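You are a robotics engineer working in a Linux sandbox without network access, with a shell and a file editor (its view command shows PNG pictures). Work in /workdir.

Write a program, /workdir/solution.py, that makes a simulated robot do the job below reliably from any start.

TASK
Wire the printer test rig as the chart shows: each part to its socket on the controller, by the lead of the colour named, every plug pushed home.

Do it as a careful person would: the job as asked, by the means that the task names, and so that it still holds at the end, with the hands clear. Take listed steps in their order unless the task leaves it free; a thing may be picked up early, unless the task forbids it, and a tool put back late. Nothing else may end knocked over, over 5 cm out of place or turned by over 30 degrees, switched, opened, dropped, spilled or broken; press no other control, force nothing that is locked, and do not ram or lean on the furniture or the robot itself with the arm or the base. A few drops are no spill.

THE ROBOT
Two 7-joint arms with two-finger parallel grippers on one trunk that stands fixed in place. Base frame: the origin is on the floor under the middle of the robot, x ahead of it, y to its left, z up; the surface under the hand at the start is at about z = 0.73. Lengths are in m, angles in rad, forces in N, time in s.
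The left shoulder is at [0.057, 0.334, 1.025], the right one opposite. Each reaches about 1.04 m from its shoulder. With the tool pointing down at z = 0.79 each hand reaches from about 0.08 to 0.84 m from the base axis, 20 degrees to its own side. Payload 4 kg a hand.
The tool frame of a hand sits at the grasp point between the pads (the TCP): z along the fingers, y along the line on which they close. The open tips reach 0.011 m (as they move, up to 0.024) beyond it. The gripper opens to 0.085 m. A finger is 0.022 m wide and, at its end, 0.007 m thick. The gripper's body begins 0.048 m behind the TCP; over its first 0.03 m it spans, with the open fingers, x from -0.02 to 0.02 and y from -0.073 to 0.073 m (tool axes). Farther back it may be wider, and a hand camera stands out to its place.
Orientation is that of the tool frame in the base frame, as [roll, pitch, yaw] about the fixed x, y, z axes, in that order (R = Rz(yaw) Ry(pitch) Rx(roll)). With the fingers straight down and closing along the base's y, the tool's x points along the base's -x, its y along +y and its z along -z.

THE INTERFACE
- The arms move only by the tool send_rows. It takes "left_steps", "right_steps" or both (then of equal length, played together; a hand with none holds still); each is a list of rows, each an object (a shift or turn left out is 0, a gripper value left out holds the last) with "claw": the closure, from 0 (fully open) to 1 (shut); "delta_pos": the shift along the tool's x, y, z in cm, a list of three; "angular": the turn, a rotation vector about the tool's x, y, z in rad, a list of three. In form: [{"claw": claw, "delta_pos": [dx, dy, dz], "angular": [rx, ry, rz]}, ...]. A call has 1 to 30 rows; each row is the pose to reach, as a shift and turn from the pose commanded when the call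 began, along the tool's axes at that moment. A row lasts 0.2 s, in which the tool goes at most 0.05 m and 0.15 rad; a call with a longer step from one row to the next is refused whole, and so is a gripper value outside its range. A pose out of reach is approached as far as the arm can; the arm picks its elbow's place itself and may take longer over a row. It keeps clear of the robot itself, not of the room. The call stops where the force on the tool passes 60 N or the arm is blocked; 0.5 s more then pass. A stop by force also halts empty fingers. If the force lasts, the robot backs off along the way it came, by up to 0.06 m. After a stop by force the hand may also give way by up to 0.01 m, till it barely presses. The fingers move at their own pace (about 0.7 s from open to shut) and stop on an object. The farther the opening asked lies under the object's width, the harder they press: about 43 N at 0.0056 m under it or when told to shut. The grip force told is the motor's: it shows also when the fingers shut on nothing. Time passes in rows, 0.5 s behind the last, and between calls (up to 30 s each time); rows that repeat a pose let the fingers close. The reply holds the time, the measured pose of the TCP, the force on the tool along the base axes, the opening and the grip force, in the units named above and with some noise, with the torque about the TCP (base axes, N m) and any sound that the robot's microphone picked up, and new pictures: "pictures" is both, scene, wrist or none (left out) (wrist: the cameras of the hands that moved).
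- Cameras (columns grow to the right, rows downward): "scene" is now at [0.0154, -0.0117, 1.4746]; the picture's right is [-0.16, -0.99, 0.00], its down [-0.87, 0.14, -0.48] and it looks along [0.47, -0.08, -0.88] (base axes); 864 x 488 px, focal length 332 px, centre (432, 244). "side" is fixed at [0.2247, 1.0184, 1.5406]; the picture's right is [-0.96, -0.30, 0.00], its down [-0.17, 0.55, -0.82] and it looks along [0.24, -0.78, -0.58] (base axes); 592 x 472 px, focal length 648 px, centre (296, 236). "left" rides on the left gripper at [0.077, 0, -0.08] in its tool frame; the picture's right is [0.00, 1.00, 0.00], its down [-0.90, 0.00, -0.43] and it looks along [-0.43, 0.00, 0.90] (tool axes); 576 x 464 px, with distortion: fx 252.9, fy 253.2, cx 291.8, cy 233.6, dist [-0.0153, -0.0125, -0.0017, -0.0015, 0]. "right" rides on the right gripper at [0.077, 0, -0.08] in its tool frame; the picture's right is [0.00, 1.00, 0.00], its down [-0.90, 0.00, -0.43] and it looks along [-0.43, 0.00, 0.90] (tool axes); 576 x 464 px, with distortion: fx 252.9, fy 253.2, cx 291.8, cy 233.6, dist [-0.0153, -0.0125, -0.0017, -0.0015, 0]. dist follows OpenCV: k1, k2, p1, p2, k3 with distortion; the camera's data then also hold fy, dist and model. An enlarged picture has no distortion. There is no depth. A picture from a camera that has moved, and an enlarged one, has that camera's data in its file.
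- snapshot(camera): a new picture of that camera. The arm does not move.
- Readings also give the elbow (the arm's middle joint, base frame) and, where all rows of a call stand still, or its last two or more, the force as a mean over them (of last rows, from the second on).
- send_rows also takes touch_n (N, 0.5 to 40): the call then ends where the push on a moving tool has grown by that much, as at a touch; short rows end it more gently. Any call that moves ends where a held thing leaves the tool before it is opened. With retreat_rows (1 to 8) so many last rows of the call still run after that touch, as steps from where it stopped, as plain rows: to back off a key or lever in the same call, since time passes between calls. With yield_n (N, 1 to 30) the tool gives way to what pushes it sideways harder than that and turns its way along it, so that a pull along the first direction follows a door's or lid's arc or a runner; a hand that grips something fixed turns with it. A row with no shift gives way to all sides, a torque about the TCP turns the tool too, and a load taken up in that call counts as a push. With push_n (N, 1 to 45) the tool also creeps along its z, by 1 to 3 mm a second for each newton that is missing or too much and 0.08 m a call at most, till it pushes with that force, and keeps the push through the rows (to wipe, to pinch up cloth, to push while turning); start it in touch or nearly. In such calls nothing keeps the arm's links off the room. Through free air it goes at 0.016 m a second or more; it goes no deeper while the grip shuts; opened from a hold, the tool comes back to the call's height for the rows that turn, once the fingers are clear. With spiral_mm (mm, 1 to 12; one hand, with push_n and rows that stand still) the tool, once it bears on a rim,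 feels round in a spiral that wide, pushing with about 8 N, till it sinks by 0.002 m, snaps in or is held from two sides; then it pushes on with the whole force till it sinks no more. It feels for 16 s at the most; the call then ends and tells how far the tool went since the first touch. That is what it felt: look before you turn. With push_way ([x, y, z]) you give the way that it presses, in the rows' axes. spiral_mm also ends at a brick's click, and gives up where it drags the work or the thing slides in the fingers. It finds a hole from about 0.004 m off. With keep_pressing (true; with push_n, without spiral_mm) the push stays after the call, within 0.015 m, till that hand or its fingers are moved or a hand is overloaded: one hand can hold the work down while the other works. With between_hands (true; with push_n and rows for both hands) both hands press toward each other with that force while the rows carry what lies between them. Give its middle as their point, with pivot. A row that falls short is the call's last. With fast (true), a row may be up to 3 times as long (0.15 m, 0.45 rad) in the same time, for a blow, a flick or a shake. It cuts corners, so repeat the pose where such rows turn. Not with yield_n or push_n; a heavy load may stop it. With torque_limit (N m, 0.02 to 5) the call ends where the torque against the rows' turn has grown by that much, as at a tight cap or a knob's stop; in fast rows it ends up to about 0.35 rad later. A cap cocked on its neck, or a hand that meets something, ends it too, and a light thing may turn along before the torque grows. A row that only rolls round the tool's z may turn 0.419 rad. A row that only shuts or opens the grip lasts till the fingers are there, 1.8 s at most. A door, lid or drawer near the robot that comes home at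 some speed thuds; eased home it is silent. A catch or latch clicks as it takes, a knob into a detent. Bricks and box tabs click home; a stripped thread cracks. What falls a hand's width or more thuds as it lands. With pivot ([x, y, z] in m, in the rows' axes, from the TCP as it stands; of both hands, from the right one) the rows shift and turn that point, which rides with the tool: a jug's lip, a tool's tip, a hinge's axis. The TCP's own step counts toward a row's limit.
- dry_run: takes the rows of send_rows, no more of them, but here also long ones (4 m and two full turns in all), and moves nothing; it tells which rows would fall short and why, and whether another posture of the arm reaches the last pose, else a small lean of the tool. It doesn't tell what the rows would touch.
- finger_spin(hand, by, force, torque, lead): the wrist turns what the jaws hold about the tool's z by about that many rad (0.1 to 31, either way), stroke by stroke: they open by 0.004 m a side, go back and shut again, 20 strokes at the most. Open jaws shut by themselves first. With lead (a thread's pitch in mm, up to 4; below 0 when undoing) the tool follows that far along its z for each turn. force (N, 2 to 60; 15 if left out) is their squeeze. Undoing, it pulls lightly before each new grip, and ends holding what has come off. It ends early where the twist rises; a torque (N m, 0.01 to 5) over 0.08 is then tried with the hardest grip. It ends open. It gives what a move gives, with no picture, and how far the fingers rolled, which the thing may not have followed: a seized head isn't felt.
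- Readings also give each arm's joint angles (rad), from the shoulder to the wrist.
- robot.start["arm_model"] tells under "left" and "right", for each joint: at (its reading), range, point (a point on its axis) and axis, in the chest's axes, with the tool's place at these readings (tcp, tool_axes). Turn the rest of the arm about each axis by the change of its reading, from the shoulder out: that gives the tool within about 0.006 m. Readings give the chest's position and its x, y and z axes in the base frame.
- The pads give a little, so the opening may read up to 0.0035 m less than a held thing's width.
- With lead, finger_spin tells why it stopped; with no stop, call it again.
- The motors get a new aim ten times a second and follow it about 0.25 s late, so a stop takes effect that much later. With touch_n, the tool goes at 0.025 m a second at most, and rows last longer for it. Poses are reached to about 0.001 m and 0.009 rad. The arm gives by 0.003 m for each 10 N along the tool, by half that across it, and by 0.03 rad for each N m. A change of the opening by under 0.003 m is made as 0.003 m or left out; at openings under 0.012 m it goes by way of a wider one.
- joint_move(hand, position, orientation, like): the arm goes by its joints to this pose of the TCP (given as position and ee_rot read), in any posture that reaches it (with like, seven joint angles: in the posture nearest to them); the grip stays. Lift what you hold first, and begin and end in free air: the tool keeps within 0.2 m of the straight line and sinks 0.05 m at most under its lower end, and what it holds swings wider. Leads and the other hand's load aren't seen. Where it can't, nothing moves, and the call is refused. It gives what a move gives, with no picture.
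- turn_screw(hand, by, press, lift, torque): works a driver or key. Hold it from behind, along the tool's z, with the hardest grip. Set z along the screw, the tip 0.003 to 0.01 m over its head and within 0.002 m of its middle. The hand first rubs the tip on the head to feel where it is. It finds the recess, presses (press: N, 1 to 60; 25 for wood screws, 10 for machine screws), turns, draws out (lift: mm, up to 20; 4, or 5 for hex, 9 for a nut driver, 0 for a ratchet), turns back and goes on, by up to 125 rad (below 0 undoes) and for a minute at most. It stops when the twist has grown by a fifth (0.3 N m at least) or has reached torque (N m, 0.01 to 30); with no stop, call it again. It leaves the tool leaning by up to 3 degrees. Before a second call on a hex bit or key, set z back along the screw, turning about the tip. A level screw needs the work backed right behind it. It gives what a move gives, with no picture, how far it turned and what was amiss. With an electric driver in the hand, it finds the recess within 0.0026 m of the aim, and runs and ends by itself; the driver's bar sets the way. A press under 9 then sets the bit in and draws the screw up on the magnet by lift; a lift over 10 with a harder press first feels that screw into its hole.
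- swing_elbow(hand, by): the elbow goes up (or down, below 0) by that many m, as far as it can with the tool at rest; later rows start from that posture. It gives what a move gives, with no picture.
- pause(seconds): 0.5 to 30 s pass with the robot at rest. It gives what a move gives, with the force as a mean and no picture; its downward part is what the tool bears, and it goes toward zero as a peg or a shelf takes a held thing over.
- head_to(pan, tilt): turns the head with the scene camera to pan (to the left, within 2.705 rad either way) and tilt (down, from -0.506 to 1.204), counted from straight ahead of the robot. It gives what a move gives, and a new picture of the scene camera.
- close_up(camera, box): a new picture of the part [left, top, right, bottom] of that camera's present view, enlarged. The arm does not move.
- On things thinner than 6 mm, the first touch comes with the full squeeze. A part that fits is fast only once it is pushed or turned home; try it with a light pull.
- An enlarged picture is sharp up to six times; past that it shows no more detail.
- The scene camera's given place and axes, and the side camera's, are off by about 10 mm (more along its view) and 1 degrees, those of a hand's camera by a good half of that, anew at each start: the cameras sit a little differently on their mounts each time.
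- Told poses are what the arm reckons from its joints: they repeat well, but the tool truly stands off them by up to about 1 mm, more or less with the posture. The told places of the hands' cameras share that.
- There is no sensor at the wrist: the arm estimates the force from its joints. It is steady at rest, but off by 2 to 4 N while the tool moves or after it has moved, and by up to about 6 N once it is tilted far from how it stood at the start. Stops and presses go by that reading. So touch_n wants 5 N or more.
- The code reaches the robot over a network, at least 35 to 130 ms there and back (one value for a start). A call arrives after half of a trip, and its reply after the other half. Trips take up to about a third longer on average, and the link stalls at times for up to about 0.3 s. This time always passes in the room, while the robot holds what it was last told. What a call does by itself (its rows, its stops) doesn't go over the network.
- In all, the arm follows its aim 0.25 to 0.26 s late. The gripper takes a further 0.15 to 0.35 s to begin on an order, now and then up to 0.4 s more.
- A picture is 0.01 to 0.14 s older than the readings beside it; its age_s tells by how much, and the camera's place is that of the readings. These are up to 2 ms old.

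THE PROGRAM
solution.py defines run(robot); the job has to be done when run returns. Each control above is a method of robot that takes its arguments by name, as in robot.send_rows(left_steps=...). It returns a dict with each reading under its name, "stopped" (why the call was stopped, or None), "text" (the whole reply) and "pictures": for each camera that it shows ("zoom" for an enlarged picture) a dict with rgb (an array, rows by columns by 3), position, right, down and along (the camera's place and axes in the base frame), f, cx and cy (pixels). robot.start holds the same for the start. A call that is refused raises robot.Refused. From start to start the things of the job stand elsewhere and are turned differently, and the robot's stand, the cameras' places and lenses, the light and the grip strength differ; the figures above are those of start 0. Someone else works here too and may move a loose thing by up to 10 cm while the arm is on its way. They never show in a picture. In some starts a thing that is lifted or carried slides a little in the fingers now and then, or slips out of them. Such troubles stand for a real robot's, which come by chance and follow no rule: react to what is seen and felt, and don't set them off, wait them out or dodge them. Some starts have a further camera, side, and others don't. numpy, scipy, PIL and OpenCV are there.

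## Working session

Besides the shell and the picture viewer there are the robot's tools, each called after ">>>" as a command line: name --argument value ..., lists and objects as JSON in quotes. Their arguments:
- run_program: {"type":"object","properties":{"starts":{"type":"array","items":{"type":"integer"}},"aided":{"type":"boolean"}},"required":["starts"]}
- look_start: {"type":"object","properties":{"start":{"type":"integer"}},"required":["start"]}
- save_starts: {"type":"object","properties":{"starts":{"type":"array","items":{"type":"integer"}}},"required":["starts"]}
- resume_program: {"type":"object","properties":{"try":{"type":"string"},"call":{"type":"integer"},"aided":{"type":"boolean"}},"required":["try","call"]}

Start 0 reads:
time_s: 0.0
left_position: [0.4637, 0.2845, 1.0757]
left_ee_rot: [3.141, 0.0, 3.138]
left_ft_force: [0.0, 0.0, 0.0]
left_torque: [0.0, 0.0, 0.0]
left_opening: 0.0852
left_grasp_force: 0.1
left_joint angles: [-0.583, 0.38, -1.011, 1.477, 0.323, 1.461, 2.716]
left_elbow: [0.1819, 0.42, 1.417]
right_position: [0.5221, -0.1502, 1.0091]
right_ee_rot: [3.14, 0.0, -3.14]
right_ft_force: [0.0, 0.0, 0.0]
right_torque: [0.0, 0.0, 0.0]
right_opening: 0.0852
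right_grasp_force: 0.0
right_joint angles: [-0.038, 0.571, -0.709, 1.339, 0.367, 1.361, 2.478]
right_elbow: [0.283, -0.346, 1.381]
chest position: [0.0002, 0.0001, 1.0249]
chest axes: [[1.0, -0.0004, 0.0], [0.0004, 1.0, 0.0], [0.0, 0.0, 1.0]]
head pan, tilt: [-0.162, 1.07]
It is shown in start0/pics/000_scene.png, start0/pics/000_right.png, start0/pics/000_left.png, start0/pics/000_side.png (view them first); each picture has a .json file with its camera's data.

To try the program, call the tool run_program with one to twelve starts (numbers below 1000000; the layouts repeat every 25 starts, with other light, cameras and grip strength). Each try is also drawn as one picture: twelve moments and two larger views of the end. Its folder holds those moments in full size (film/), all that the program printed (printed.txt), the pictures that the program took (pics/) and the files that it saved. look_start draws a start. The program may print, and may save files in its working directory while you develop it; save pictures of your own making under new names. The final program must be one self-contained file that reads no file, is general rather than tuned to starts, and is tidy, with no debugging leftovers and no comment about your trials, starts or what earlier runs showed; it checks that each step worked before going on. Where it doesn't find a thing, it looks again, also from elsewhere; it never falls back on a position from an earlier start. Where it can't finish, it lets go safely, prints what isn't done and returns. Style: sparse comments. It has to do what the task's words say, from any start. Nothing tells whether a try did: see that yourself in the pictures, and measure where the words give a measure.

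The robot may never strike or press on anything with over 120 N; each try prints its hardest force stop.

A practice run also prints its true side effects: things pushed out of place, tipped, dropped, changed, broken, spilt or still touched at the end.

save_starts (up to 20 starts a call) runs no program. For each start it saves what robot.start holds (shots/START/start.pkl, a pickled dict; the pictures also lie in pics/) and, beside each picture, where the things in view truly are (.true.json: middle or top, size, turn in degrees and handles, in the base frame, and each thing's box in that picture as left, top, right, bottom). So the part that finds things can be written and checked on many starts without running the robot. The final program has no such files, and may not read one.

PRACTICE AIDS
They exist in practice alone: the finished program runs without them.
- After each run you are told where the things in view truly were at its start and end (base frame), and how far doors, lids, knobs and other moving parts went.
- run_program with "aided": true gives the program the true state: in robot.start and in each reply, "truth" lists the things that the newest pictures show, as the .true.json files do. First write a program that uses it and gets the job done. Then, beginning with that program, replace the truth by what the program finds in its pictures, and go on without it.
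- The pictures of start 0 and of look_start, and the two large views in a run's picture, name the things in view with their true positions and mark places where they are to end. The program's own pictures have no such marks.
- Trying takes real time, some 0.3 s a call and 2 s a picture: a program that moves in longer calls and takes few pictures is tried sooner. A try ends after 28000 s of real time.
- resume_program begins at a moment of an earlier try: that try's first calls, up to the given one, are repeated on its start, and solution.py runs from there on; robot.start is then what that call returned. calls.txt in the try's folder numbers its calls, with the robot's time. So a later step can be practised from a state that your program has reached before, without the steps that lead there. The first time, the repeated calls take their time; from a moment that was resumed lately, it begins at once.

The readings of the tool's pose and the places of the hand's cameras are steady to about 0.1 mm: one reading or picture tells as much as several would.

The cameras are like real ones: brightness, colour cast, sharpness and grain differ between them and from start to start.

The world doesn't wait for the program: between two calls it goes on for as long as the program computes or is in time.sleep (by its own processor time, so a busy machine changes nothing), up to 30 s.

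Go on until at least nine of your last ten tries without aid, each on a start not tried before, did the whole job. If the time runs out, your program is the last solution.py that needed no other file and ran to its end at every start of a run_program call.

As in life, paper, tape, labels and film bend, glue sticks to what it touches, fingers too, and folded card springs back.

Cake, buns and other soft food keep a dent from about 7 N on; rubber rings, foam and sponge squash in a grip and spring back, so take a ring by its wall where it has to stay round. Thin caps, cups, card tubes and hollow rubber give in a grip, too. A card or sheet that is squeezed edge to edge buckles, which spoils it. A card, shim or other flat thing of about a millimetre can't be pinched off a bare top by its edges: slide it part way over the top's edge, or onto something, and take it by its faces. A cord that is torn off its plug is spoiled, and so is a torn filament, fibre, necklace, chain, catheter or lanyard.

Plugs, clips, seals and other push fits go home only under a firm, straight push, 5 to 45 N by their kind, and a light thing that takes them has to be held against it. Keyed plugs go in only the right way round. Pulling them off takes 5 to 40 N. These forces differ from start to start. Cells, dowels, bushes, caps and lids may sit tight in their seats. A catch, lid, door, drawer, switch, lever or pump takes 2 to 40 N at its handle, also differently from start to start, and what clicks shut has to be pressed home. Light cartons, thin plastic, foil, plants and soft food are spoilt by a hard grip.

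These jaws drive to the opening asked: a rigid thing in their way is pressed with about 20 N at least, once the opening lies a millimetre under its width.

```bash
cd /workdir; ls -laR . | head -50; cat start0/pics/*.json; nproc; free -g; python3 -V; python3 -c "import cv2,scipy,numpy;print(cv2.__version__,scipy.__version__,numpy.__version__)"
```

```text
.:
total 16
drwxr-xr-x  4 agent agent 4096 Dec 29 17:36 .
drwxr-xr-x 22 root  root  4096 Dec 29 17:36 ..
drwxr-xr-x  2 agent agent 4096 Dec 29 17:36 pics
drwxr-xr-x  3 agent agent 4096 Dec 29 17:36 start0

./pics:
total 8
drwxr-xr-x 2 agent agent 4096 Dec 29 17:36 .
drwxr-xr-x 4 agent agent 4096 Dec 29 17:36 ..

./start0:
total 12
drwxr-xr-x 3 agent agent 4096 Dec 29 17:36 .
drwxr-xr-x 4 agent agent 4096 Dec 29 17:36 ..
drwxr-xr-x 2 agent agent 4096 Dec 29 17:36 pics

./start0/pics:
total 2000
drwxr-xr-x 2 agent agent   4096 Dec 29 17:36 .
drwxr-xr-x 3 agent agent   4096 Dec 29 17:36 ..
-rw-r--r-- 1 agent agent    275 Jan  1  1970 000_left.json
-rw-r--r-- 1 agent agent 430385 Jan  1  1970 000_left.png
-rw-r--r-- 1 agent agent    276 Jan  1  1970 000_right.json
-rw-r--r-- 1 agent agent 424710 Jan  1  1970 000_right.png
-rw-r--r-- 1 agent agent    200 Jan  1  1970 000_scene.json
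-rw-r--r-- 1 agent agent 666971 Jan  1  1970 000_scene.png
-rw-r--r-- 1 agent agent    198 Jan  1  1970 000_side.json
-rw-r--r-- 1 agent agent 494537 Jan  1  1970 000_side.png
{"position": [0.388, 0.2842, 1.1562], "right": [0.0036, 1.0, 0.0016], "down": [0.9026, -0.004, 0.4304], "along": [0.4304, -0.0001, -0.9026], "f": 252.9, "cx": 291.8, "cy": 233.6, "fy": 253.2, "dist": [-0.0153, -0.0125, -0.0017, -0.0015, 0], "model": "radial", "age_s": 0.015}{"position": [0.4449, -0.1512, 1.089], "right": [-0.0001, 1.0, 0.004], "down": [0.9028, -0.0016, 0.4301], "along": [0.4301, 0.0037, -0.9028], "f": 252.9, "cx": 291.8, "cy": 233.6, "fy": 253.2, "dist": [-0.0153, -0.0125, -0.0017, -0.0015, 0], "model": "radial", "age_s": 0.039}{"position": [0.0154, -0.0117, 1.4746], "right": [-0.1623, -0.9867, 0.0], "down": [-0.8657, 0.1424, -0.4799], "along": [0.4735, -0.0779, -0.8773], "f": 331.8, "cx": 432.0, "cy": 244.0, "age_s": 0.043}{"position": [0.2247, 1.0184, 1.5406], "right": [-0.9552, -0.2961, 0.0], "down": [-0.1714, 0.5529, -0.8154], "along": [0.2414, -0.7789, -0.5789], "f": 648.4, "cx": 296.0, "cy": 236.0, "age_s": 0.09}2
               total        used        free      shared  buff/cache   available
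Mem:               3           0           3           0           0           3
Swap:              0           0           0
Python 3.13.15
4.12.0 1.16.1 2.3.5
```

View /workdir/start0/pics/000_scene.png

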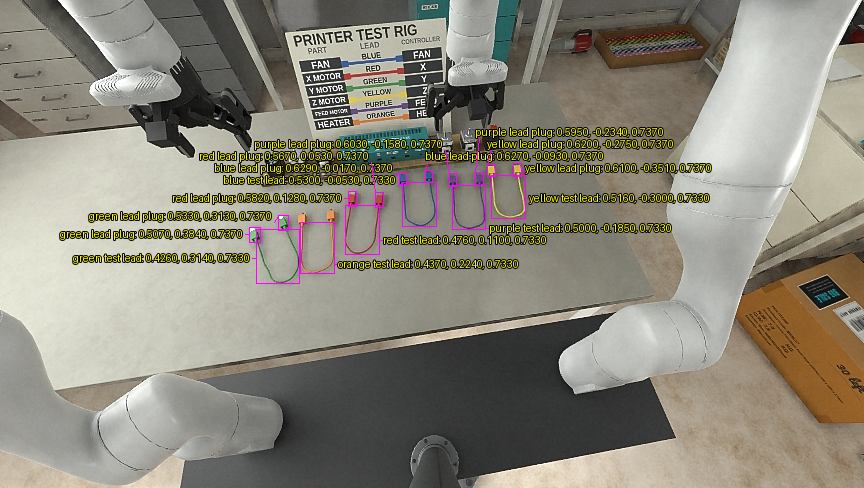

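View /workdir/start0/pics/000_right.png

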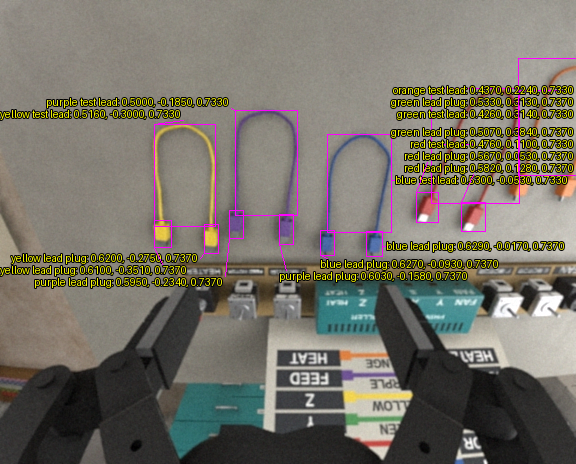

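View /workdir/start0/pics/000_left.png

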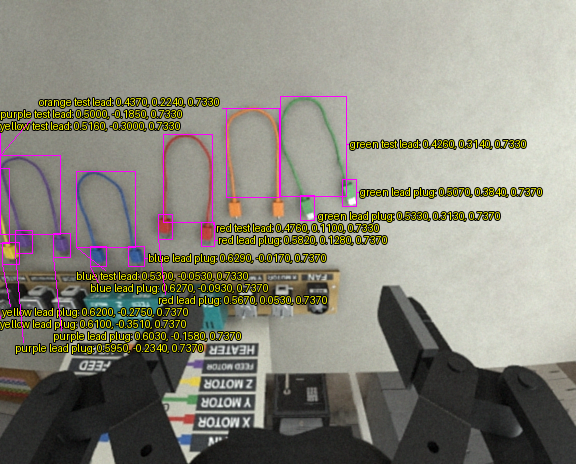

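View /workdir/start0/pics/000_side.png

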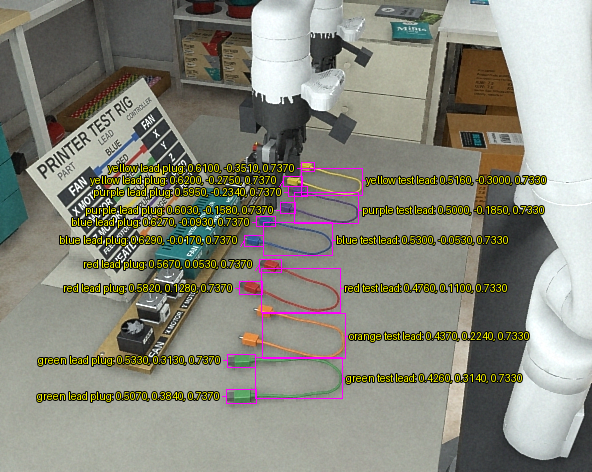

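>>> save_starts --starts '[0,1,2,3,4,5,6,7,8,9,10,11]'

```text
shots/0: start.pkl, pics/000_scene.true.json, pics/000_right.true.json, pics/000_left.true.json, pics/000_side.true.json
shots/1: start.pkl, pics/000_scene.true.json, pics/000_right.true.json, pics/000_left.true.json, pics/000_side.true.json
shots/2: start.pkl, pics/000_scene.true.json, pics/000_right.true.json, pics/000_left.true.json, pics/000_side.true.json
shots/3: start.pkl, pics/000_scene.true.json, pics/000_right.true.json, pics/000_left.true.json, pics/000_side.true.json
shots/4: start.pkl, pics/000_scene.true.json, pics/000_right.true.json, pics/000_left.true.json, pics/000_side.true.json
shots/5: start.pkl, pics/000_scene.true.json, pics/000_right.true.json, pics/000_left.true.json, pics/000_side.true.json
shots/6: start.pkl, pics/000_scene.true.json, pics/000_right.true.json, pics/000_left.true.json, pics/000_side.true.json
shots/7: start.pkl, pics/000_scene.true.json, pics/000_right.true.json, pics/000_left.true.json, pics/000_side.true.json
shots/8: start.pkl, pics/000_scene.true.json, pics/000_right.true.json, pics/000_left.true.json, pics/000_side.true.json
shots/9: start.pkl, pics/000_scene.true.json, pics/000_right.true.json, pics/000_left.true.json, pics/000_side.true.json
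shots/10: start.pkl, pics/000_scene.true.json, pics/000_right.true.json, pics/000_left.true.json, pics/000_side.true.json
shots/11: start.pkl, pics/000_scene.true.json, pics/000_right.true.json, pics/000_left.true.json, pics/000_side.true.json
```

```bash
cd /workdir; ls shots/0/pics; cat shots/0/pics/000_scene.true.json; echo; cat shots/0/pics/000_right.true.json; echo; python3 -c "
import pickle
d=pickle.load(open('shots/0/start.pkl','rb'))
for k,v in d.items():
    if k!='pictures': print(k,':',v)
print({k:{a:(b if a!='rgb' else b.shape) for a,b in v.items()} for k,v in d['pictures'].items()})
"
```

```text
000_left.json
000_left.png
000_left.true.json
000_right.json
000_right.png
000_right.true.json
000_scene.json
000_scene.png
000_scene.true.json
000_side.json
000_side.png
000_side.true.json
{"time_s": 0.0, "things": [{"name": "blue test lead", "centre": [0.53, -0.053, 0.733], "corners": [[0.607, -0.093, 0.737], [0.608, -0.017, 0.737], [0.488, -0.018, 0.732], [0.481, -0.078, 0.732]], "top_z": 0.737, "box": [402, 182, 436, 226]}, {"name": "blue lead plug", "centre": [0.629, -0.017, 0.737], "size": [0.018, 0.014, 0.044], "yaw": -91.0, "tilt": 90, "foot_top_z": [0.73, 0.744], "box": [399, 173, 406, 185]}, {"name": "blue lead plug", "centre": [0.627, -0.093, 0.737], "size": [0.018, 0.014, 0.044], "yaw": -91.0, "tilt": 90, "foot_top_z": [0.73, 0.744], "box": [425, 170, 432, 182]}, {"name": "red test lead", "centre": [0.476, 0.11, 0.733], "corners": [[0.545, 0.058, 0.737], [0.56, 0.132, 0.737], [0.426, 0.141, 0.732], [0.419, 0.096, 0.732]], "top_z": 0.737, "box": [345, 205, 379, 254]}, {"name": "red lead plug", "centre": [0.582, 0.128, 0.737], "size": [0.018, 0.014, 0.047], "yaw": -101.0, "tilt": 90, "foot_top_z": [0.73, 0.744], "box": [348, 191, 356, 206]}, {"name": "red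 lead plug", "centre": [0.567, 0.053, 0.737], "size": [0.018, 0.014, 0.047], "yaw": -101.0, "tilt": 90, "foot_top_z": [0.73, 0.744], "box": [375, 192, 383, 207]}, {"name": "green test lead", "centre": [0.426, 0.314, 0.733], "corners": [[0.39, 0.273, 0.732], [0.512, 0.305, 0.737], [0.486, 0.377, 0.737], [0.365, 0.319, 0.732]], "top_z": 0.737, "box": [256, 229, 299, 283]}, {"name": "green lead plug", "centre": [0.507, 0.384, 0.737], "size": [0.018, 0.014, 0.047], "yaw": -70.0, "tilt": 90, "foot_top_z": [0.73, 0.744], "box": [249, 227, 260, 242]}, {"name": "green lead plug", "centre": [0.533, 0.313, 0.737], "size": [0.018, 0.014, 0.047], "yaw": -70.0, "tilt": 90, "foot_top_z": [0.73, 0.744], "box": [278, 215, 288, 230]}, {"name": "yellow test lead", "centre": [0.516, -0.3, 0.733], "corners": [[0.588, -0.348, 0.737], [0.598, -0.272, 0.737], [0.47, -0.266, 0.732], [0.466, -0.325, 0.732]], "top_z": 0.737, "box": [491, 175, 525, 218]}, {"name": "yellow lead plug", "centre": [0.62, -0.275, 0.737], "size": [0.018, 0.014, 0.047], "yaw": -97.0, "tilt": 90, "foot_top_z": [0.73, 0.744], "box": [487, 164, 495, 176]}, {"name": "yellow lead plug", "centre": [0.61, -0.351, 0.737], "size": [0.018, 0.014, 0.047], "yaw": -97.0, "tilt": 90, "foot_top_z": [0.73, 0.744], "box": [513, 163, 521, 176]}, {"name": "purple test lead", "centre": [0.5, -0.185, 0.733], "corners": [[0.572, -0.231, 0.737], [0.581, -0.156, 0.737], [0.453, -0.151, 0.732], [0.449, -0.211, 0.732]], "top_z": 0.737, "box": [452, 185, 485, 229]}, {"name": "purple lead plug", "centre": [0.603, -0.158, 0.737], "size": [0.018, 0.014, 0.047], "yaw": -97.0, "tilt": 90, "foot_top_z": [0.73, 0.744], "box": [449, 173, 456, 186]}, {"name": "purple lead plug", "centre": [0.595, -0.234, 0.737], "size": [0.018, 0.014, 0.047], "yaw": -97.0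, "tilt": 90, "foot_top_z": [0.73, 0.744], "box": [475, 172, 483, 185]}, {"name": "orange test lead", "centre": [0.437, 0.224, 0.733], "corners": [[0.39, 0.192, 0.732], [0.514, 0.185, 0.737], [0.514, 0.261, 0.737], [0.387, 0.252, 0.732]], "top_z": 0.737, "box": [300, 222, 334, 273]}]}
{"time_s": 0.0, "things": [{"name": "blue test lead", "centre": [0.53, -0.053, 0.733], "corners": [[0.607, -0.093, 0.737], [0.608, -0.017, 0.737], [0.488, -0.018, 0.732], [0.481, -0.078, 0.732]], "top_z": 0.737, "box": [327, 134, 391, 232]}, {"name": "blue lead plug", "centre": [0.629, -0.017, 0.737], "size": [0.018, 0.014, 0.044], "yaw": -91.0, "tilt": 90, "foot_top_z": [0.73, 0.744], "box": [366, 231, 382, 256]}, {"name": "blue lead plug", "centre": [0.627, -0.093, 0.737], "size": [0.018, 0.014, 0.044], "yaw": -91.0, "tilt": 90, "foot_top_z": [0.73, 0.744], "box": [320, 230, 334, 255]}, {"name": "red test lead", "centre": [0.476, 0.11, 0.733], "corners": [[0.545, 0.058, 0.737], [0.56, 0.132, 0.737], [0.426, 0.141, 0.732], [0.419, 0.096, 0.732]], "top_z": 0.737, "box": [431, 88, 519, 203]}, {"name": "red lead plug", "centre": [0.582, 0.128, 0.737], "size": [0.018, 0.014, 0.047], "yaw": -101.0, "tilt": 90, "foot_top_z": [0.73, 0.744], "box": [461, 202, 485, 231]}, {"name": "red lead plug", "centre": [0.567, 0.053, 0.737], "size": [0.018, 0.014, 0.047], "yaw": -101.0, "tilt": 90, "foot_top_z": [0.73, 0.744], "box": [416, 192, 438, 222]}, {"name": "green test lead", "centre": [0.426, 0.314, 0.733], "corners": [[0.39, 0.273, 0.732], [0.512, 0.305, 0.737], [0.486, 0.377, 0.737], [0.365, 0.319, 0.732]], "top_z": 0.737, "box": [583, 54, 645, 177]}, {"name": "green lead plug", "centre": [0.507, 0.384, 0.737], "size": [0.018, 0.014, 0.047], "yaw": -70.0, "tilt": 90, "foot_top_z": [0.73, 0.744], "box":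 [625, 156, 643, 189]}, {"name": "green lead plug", "centre": [0.533, 0.313, 0.737], "size": [0.018, 0.014, 0.047], "yaw": -70.0, "tilt": 90, "foot_top_z": [0.73, 0.744], "box": [585, 172, 605, 202]}, {"name": "yellow test lead", "centre": [0.516, -0.3, 0.733], "corners": [[0.588, -0.348, 0.737], [0.598, -0.272, 0.737], [0.47, -0.266, 0.732], [0.466, -0.325, 0.732]], "top_z": 0.737, "box": [154, 124, 215, 226]}, {"name": "yellow lead plug", "centre": [0.62, -0.275, 0.737], "size": [0.018, 0.014, 0.047], "yaw": -97.0, "tilt": 90, "foot_top_z": [0.73, 0.744], "box": [204, 224, 218, 253]}, {"name": "yellow lead plug", "centre": [0.61, -0.351, 0.737], "size": [0.018, 0.014, 0.047], "yaw": -97.0, "tilt": 90, "foot_top_z": [0.73, 0.744], "box": [154, 220, 171, 247]}, {"name": "purple test lead", "centre": [0.5, -0.185, 0.733], "corners": [[0.572, -0.231, 0.737], [0.581, -0.156, 0.737], [0.453, -0.151, 0.732], [0.449, -0.211, 0.732]], "top_z": 0.737, "box": [235, 110, 297, 215]}, {"name": "purple lead plug", "centre": [0.603, -0.158, 0.737], "size": [0.018, 0.014, 0.047], "yaw": -97.0, "tilt": 90, "foot_top_z": [0.73, 0.744], "box": [279, 214, 293, 244]}, {"name": "purple lead plug", "centre": [0.595, -0.234, 0.737], "size": [0.018, 0.014, 0.047], "yaw": -97.0, "tilt": 90, "foot_top_z": [0.73, 0.744], "box": [229, 210, 243, 238]}, {"name": "orange test lead", "centre": [0.437, 0.224, 0.733], "corners": [[0.39, 0.192, 0.732], [0.514, 0.185, 0.737], [0.514, 0.261, 0.737], [0.387, 0.252, 0.732]], "top_z": 0.737, "box": [518, 58, 606, 175]}]}
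stopped : None
text : time_s: 0.0
left_position: [0.4637, 0.2845, 1.0757]
left_ee_rot: [3.141, 0.0, 3.138]
left_ft_force: [0.0, 0.0, 0.0]
left_torque: [0.0, 0.0, 0.0]
left_opening: 0.0852
left_grasp_force: 0.1
left_joint angles: [-0.583, 0.38, -1.011, 1.477, 0.323, 1.461, 2.716]
left_elbow: [0.1819, 0.42, 1.417]
right_position: [0.5221, -0.1502, 1.0091]
right_ee_rot: [3.14, 0.0, -3.14]
right_ft_force: [0.0, 0.0, 0.0]
right_torque: [0.0, 0.0, 0.0]
right_opening: 0.0852
right_grasp_force: 0.0
right_joint angles: [-0.038, 0.571, -0.709, 1.339, 0.367, 1.361, 2.478]
right_elbow: [0.283, -0.346, 1.381]
chest position: [0.0002, 0.0001, 1.0249]
chest axes: [[1.0, -0.0004, 0.0], [0.0004, 1.0, 0.0], [0.0, 0.0, 1.0]]
head pan, tilt: [-0.162, 1.07]
time_s : 0.0
left_position : [0.4637, 0.2845, 1.0757]
left_ee_rot : [3.141, 0.0, 3.138]
left_ft_force : [0.0, 0.0, 0.0]
left_torque : [0.0, 0.0, 0.0]
left_opening : 0.0852
left_grasp_force : 0.1
left_joint angles : [-0.583, 0.38, -1.011, 1.477, 0.323, 1.461, 2.716]
left_elbow : [0.1819, 0.42, 1.417]
right_position : [0.5221, -0.1502, 1.0091]
right_ee_rot : [3.14, 0.0, -3.14]
right_ft_force : [0.0, 0.0, 0.0]
right_torque : [0.0, 0.0, 0.0]
right_opening : 0.0852
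right_grasp_force : 0.0
right_joint angles : [-0.038, 0.571, -0.709, 1.339, 0.367, 1.361, 2.478]
right_elbow : [0.283, -0.346, 1.381]
chest position : [0.0002, 0.0001, 1.0249]
chest axes : [[1.0, -0.0004, 0.0], [0.0004, 1.0, 0.0], [0.0, 0.0, 1.0]]
head pan, tilt : [-0.162, 1.07]
arm_model : {'left': {'at': [-0.58346, 0.38048, -1.01002, 1.47602, 0.32254, 1.46119, 2.71503], 'range': [[-3.05433, 3.05433], [-2.19911, 2.19911], [-3.05433, 3.05433], [0.03491, 2.53073], [-3.05433, 3.05433], [-2.04204, 2.04204], [-3.05433, 3.05433]], 'point': [[0.06, 0.33, -0.1284], [0.057, 0.3345, 0.0], [0.1187, 0.3829, 0.1953], [0.1816, 0.4203, 0.3927], [0.3678, 0.3286, 0.372], [0.4635, 0.2847, 0.3605], [0.4635, 0.2845, 0.193]], 'axis': [[0.0, 0.0, -1.0], [-0.551, 0.8345, 0.0], [0.31, 0.2046, 0.9285], [0.3631, 0.8771, -0.3145], [0.9041, -0.4133, -0.1088], [0.4158, 0.9095, 0.0005], [0.0008, 0.0002, -1.0]], 'slides': [False, False, False, False, False, False, False], 'tcp': [0.4636, 0.2846, 0.051], 'tool_axes': [[-1.0, 0.0023, -0.0008], [0.0023, 1.0, 0.0002], [0.0008, 0.0002, -1.0]]}, 'right': {'at': [-0.0391, 0.57055, -0.70843, 1.33937, 0.36582, 1.36118, 2.47854], 'range': [[-3.05433, 3.05433], [-2.19911, 2.19911], [-3.05433, 3.05433], [0.03491, 2.53073], [-3.05433, 3.05433], [-2.04204, 2.04204], [-3.05433, 3.05433]], 'point': [[0.06, -0.33, -0.1284], [0.0598, -0.3354, 0.0], [0.1731, -0.3462, 0.1771], [0.2833, -0.3457, 0.3564], [0.4405, -0.2149, 0.3156], [0.522, -0.1508, 0.2938], [0.522, -0.1502, 0.1264]], 'axis': [[0.0, 0.0, 1.0], [0.0391, 0.9992, 0.0], [-0.5396, 0.0211, -0.8416], [-0.5175, 0.7802, 0.3514], [-0.7701, -0.6037, 0.2061], [-0.6167, 0.7872, 0.0015], [-0.0007, -0.0024, 1.0]], 'slides': [False, False, False, False, False, False, False], 'tcp': [0.5221, -0.1499, -0.0157], 'tool_axes':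 [[-1.0, -0.0014, -0.0007], [-0.0014, 1.0, 0.0024], [0.0007, 0.0024, -1.0]]}}
{'scene': {'position': array([ 0.0154, -0.0117,  1.4746]), 'right': array([-0.1623, -0.9867,  0.    ]), 'down': array([-0.8657,  0.1424, -0.4799]), 'along': array([ 0.4735, -0.0779, -0.8773]), 'f': 331.8, 'cx': 432.0, 'cy': 244.0, 'age_s': 0.043, 'rgb': (488, 864, 3)}, 'right': {'position': array([ 0.4449, -0.1512,  1.089 ]), 'right': array([-1.e-04,  1.e+00,  4.e-03]), 'down': array([ 0.9028, -0.0016,  0.4301]), 'along': array([ 0.4301,  0.0037, -0.9028]), 'f': 252.9, 'cx': 291.8, 'cy': 233.6, 'fy': 253.2, 'dist': array([-0.0153, -0.0125, -0.0017, -0.0015,  0.    ]), 'model': 'radial', 'age_s': 0.039, 'rgb': (464, 576, 3)}, 'left': {'position': array([0.388 , 0.2842, 1.1562]), 'right': array([0.0036, 1.    , 0.0016]), 'down': array([ 0.9026, -0.004 ,  0.4304]), 'along': array([ 4.304e-01, -1.000e-04, -9.026e-01]), 'f': 252.9, 'cx': 291.8, 'cy': 233.6, 'fy': 253.2, 'dist': array([-0.0153, -0.0125, -0.0017, -0.0015,  0.    ]), 'model': 'radial', 'age_s': 0.015, 'rgb': (464, 576, 3)}, 'side': {'position': array([0.2247, 1.0184, 1.5406]), 'right': array([-0.9552, -0.2961,  0.    ]), 'down': array([-0.1714,  0.5529, -0.8154]), 'along': array([ 0.2414, -0.7789, -0.5789]), 'f': 648.4, 'cx': 296.0, 'cy': 236.0, 'age_s': 0.09, 'rgb': (472, 592, 3)}}
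```

View /workdir/shots/0/pics/000_scene.png

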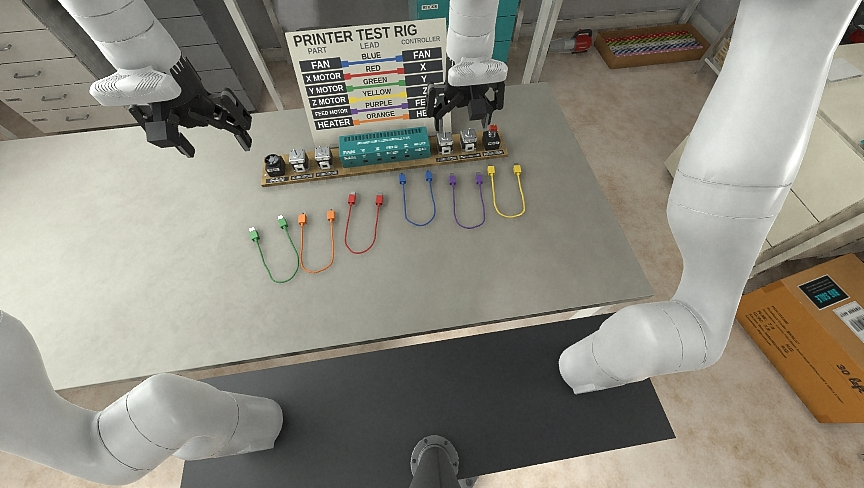

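```bash
cd /workdir; mkdir -p tmp; cat > tmp/mont.py <<'E'
import cv2,numpy as np,sys
ims=[]
for s in range(12):
    im=cv2.imread(f'shots/{s}/pics/000_scene.png')
    print(s,im.shape)
    im=cv2.resize(im,(864,488))
    cv2.putText(im,str(s),(10,30),0,1,(0,0,255),2)
    ims.append(im)
for k in range(2):
    a=ims[6*k:6*k+6]
    cv2.imwrite(f'tmp/m{k}.png',np.vstack([np.hstack(a[2*i:2*i+2]) for i in range(3)]))
E
python3 tmp/mont.py
```

```text
0 (488, 864, 3)
1 (488, 864, 3)
2 (488, 864, 3)
3 (488, 864, 3)
4 (488, 864, 3)
5 (488, 864, 3)
6 (488, 864, 3)
7 (488, 864, 3)
8 (488, 864, 3)
9 (488, 864, 3)
10 (488, 864, 3)
11 (488, 864, 3)
```

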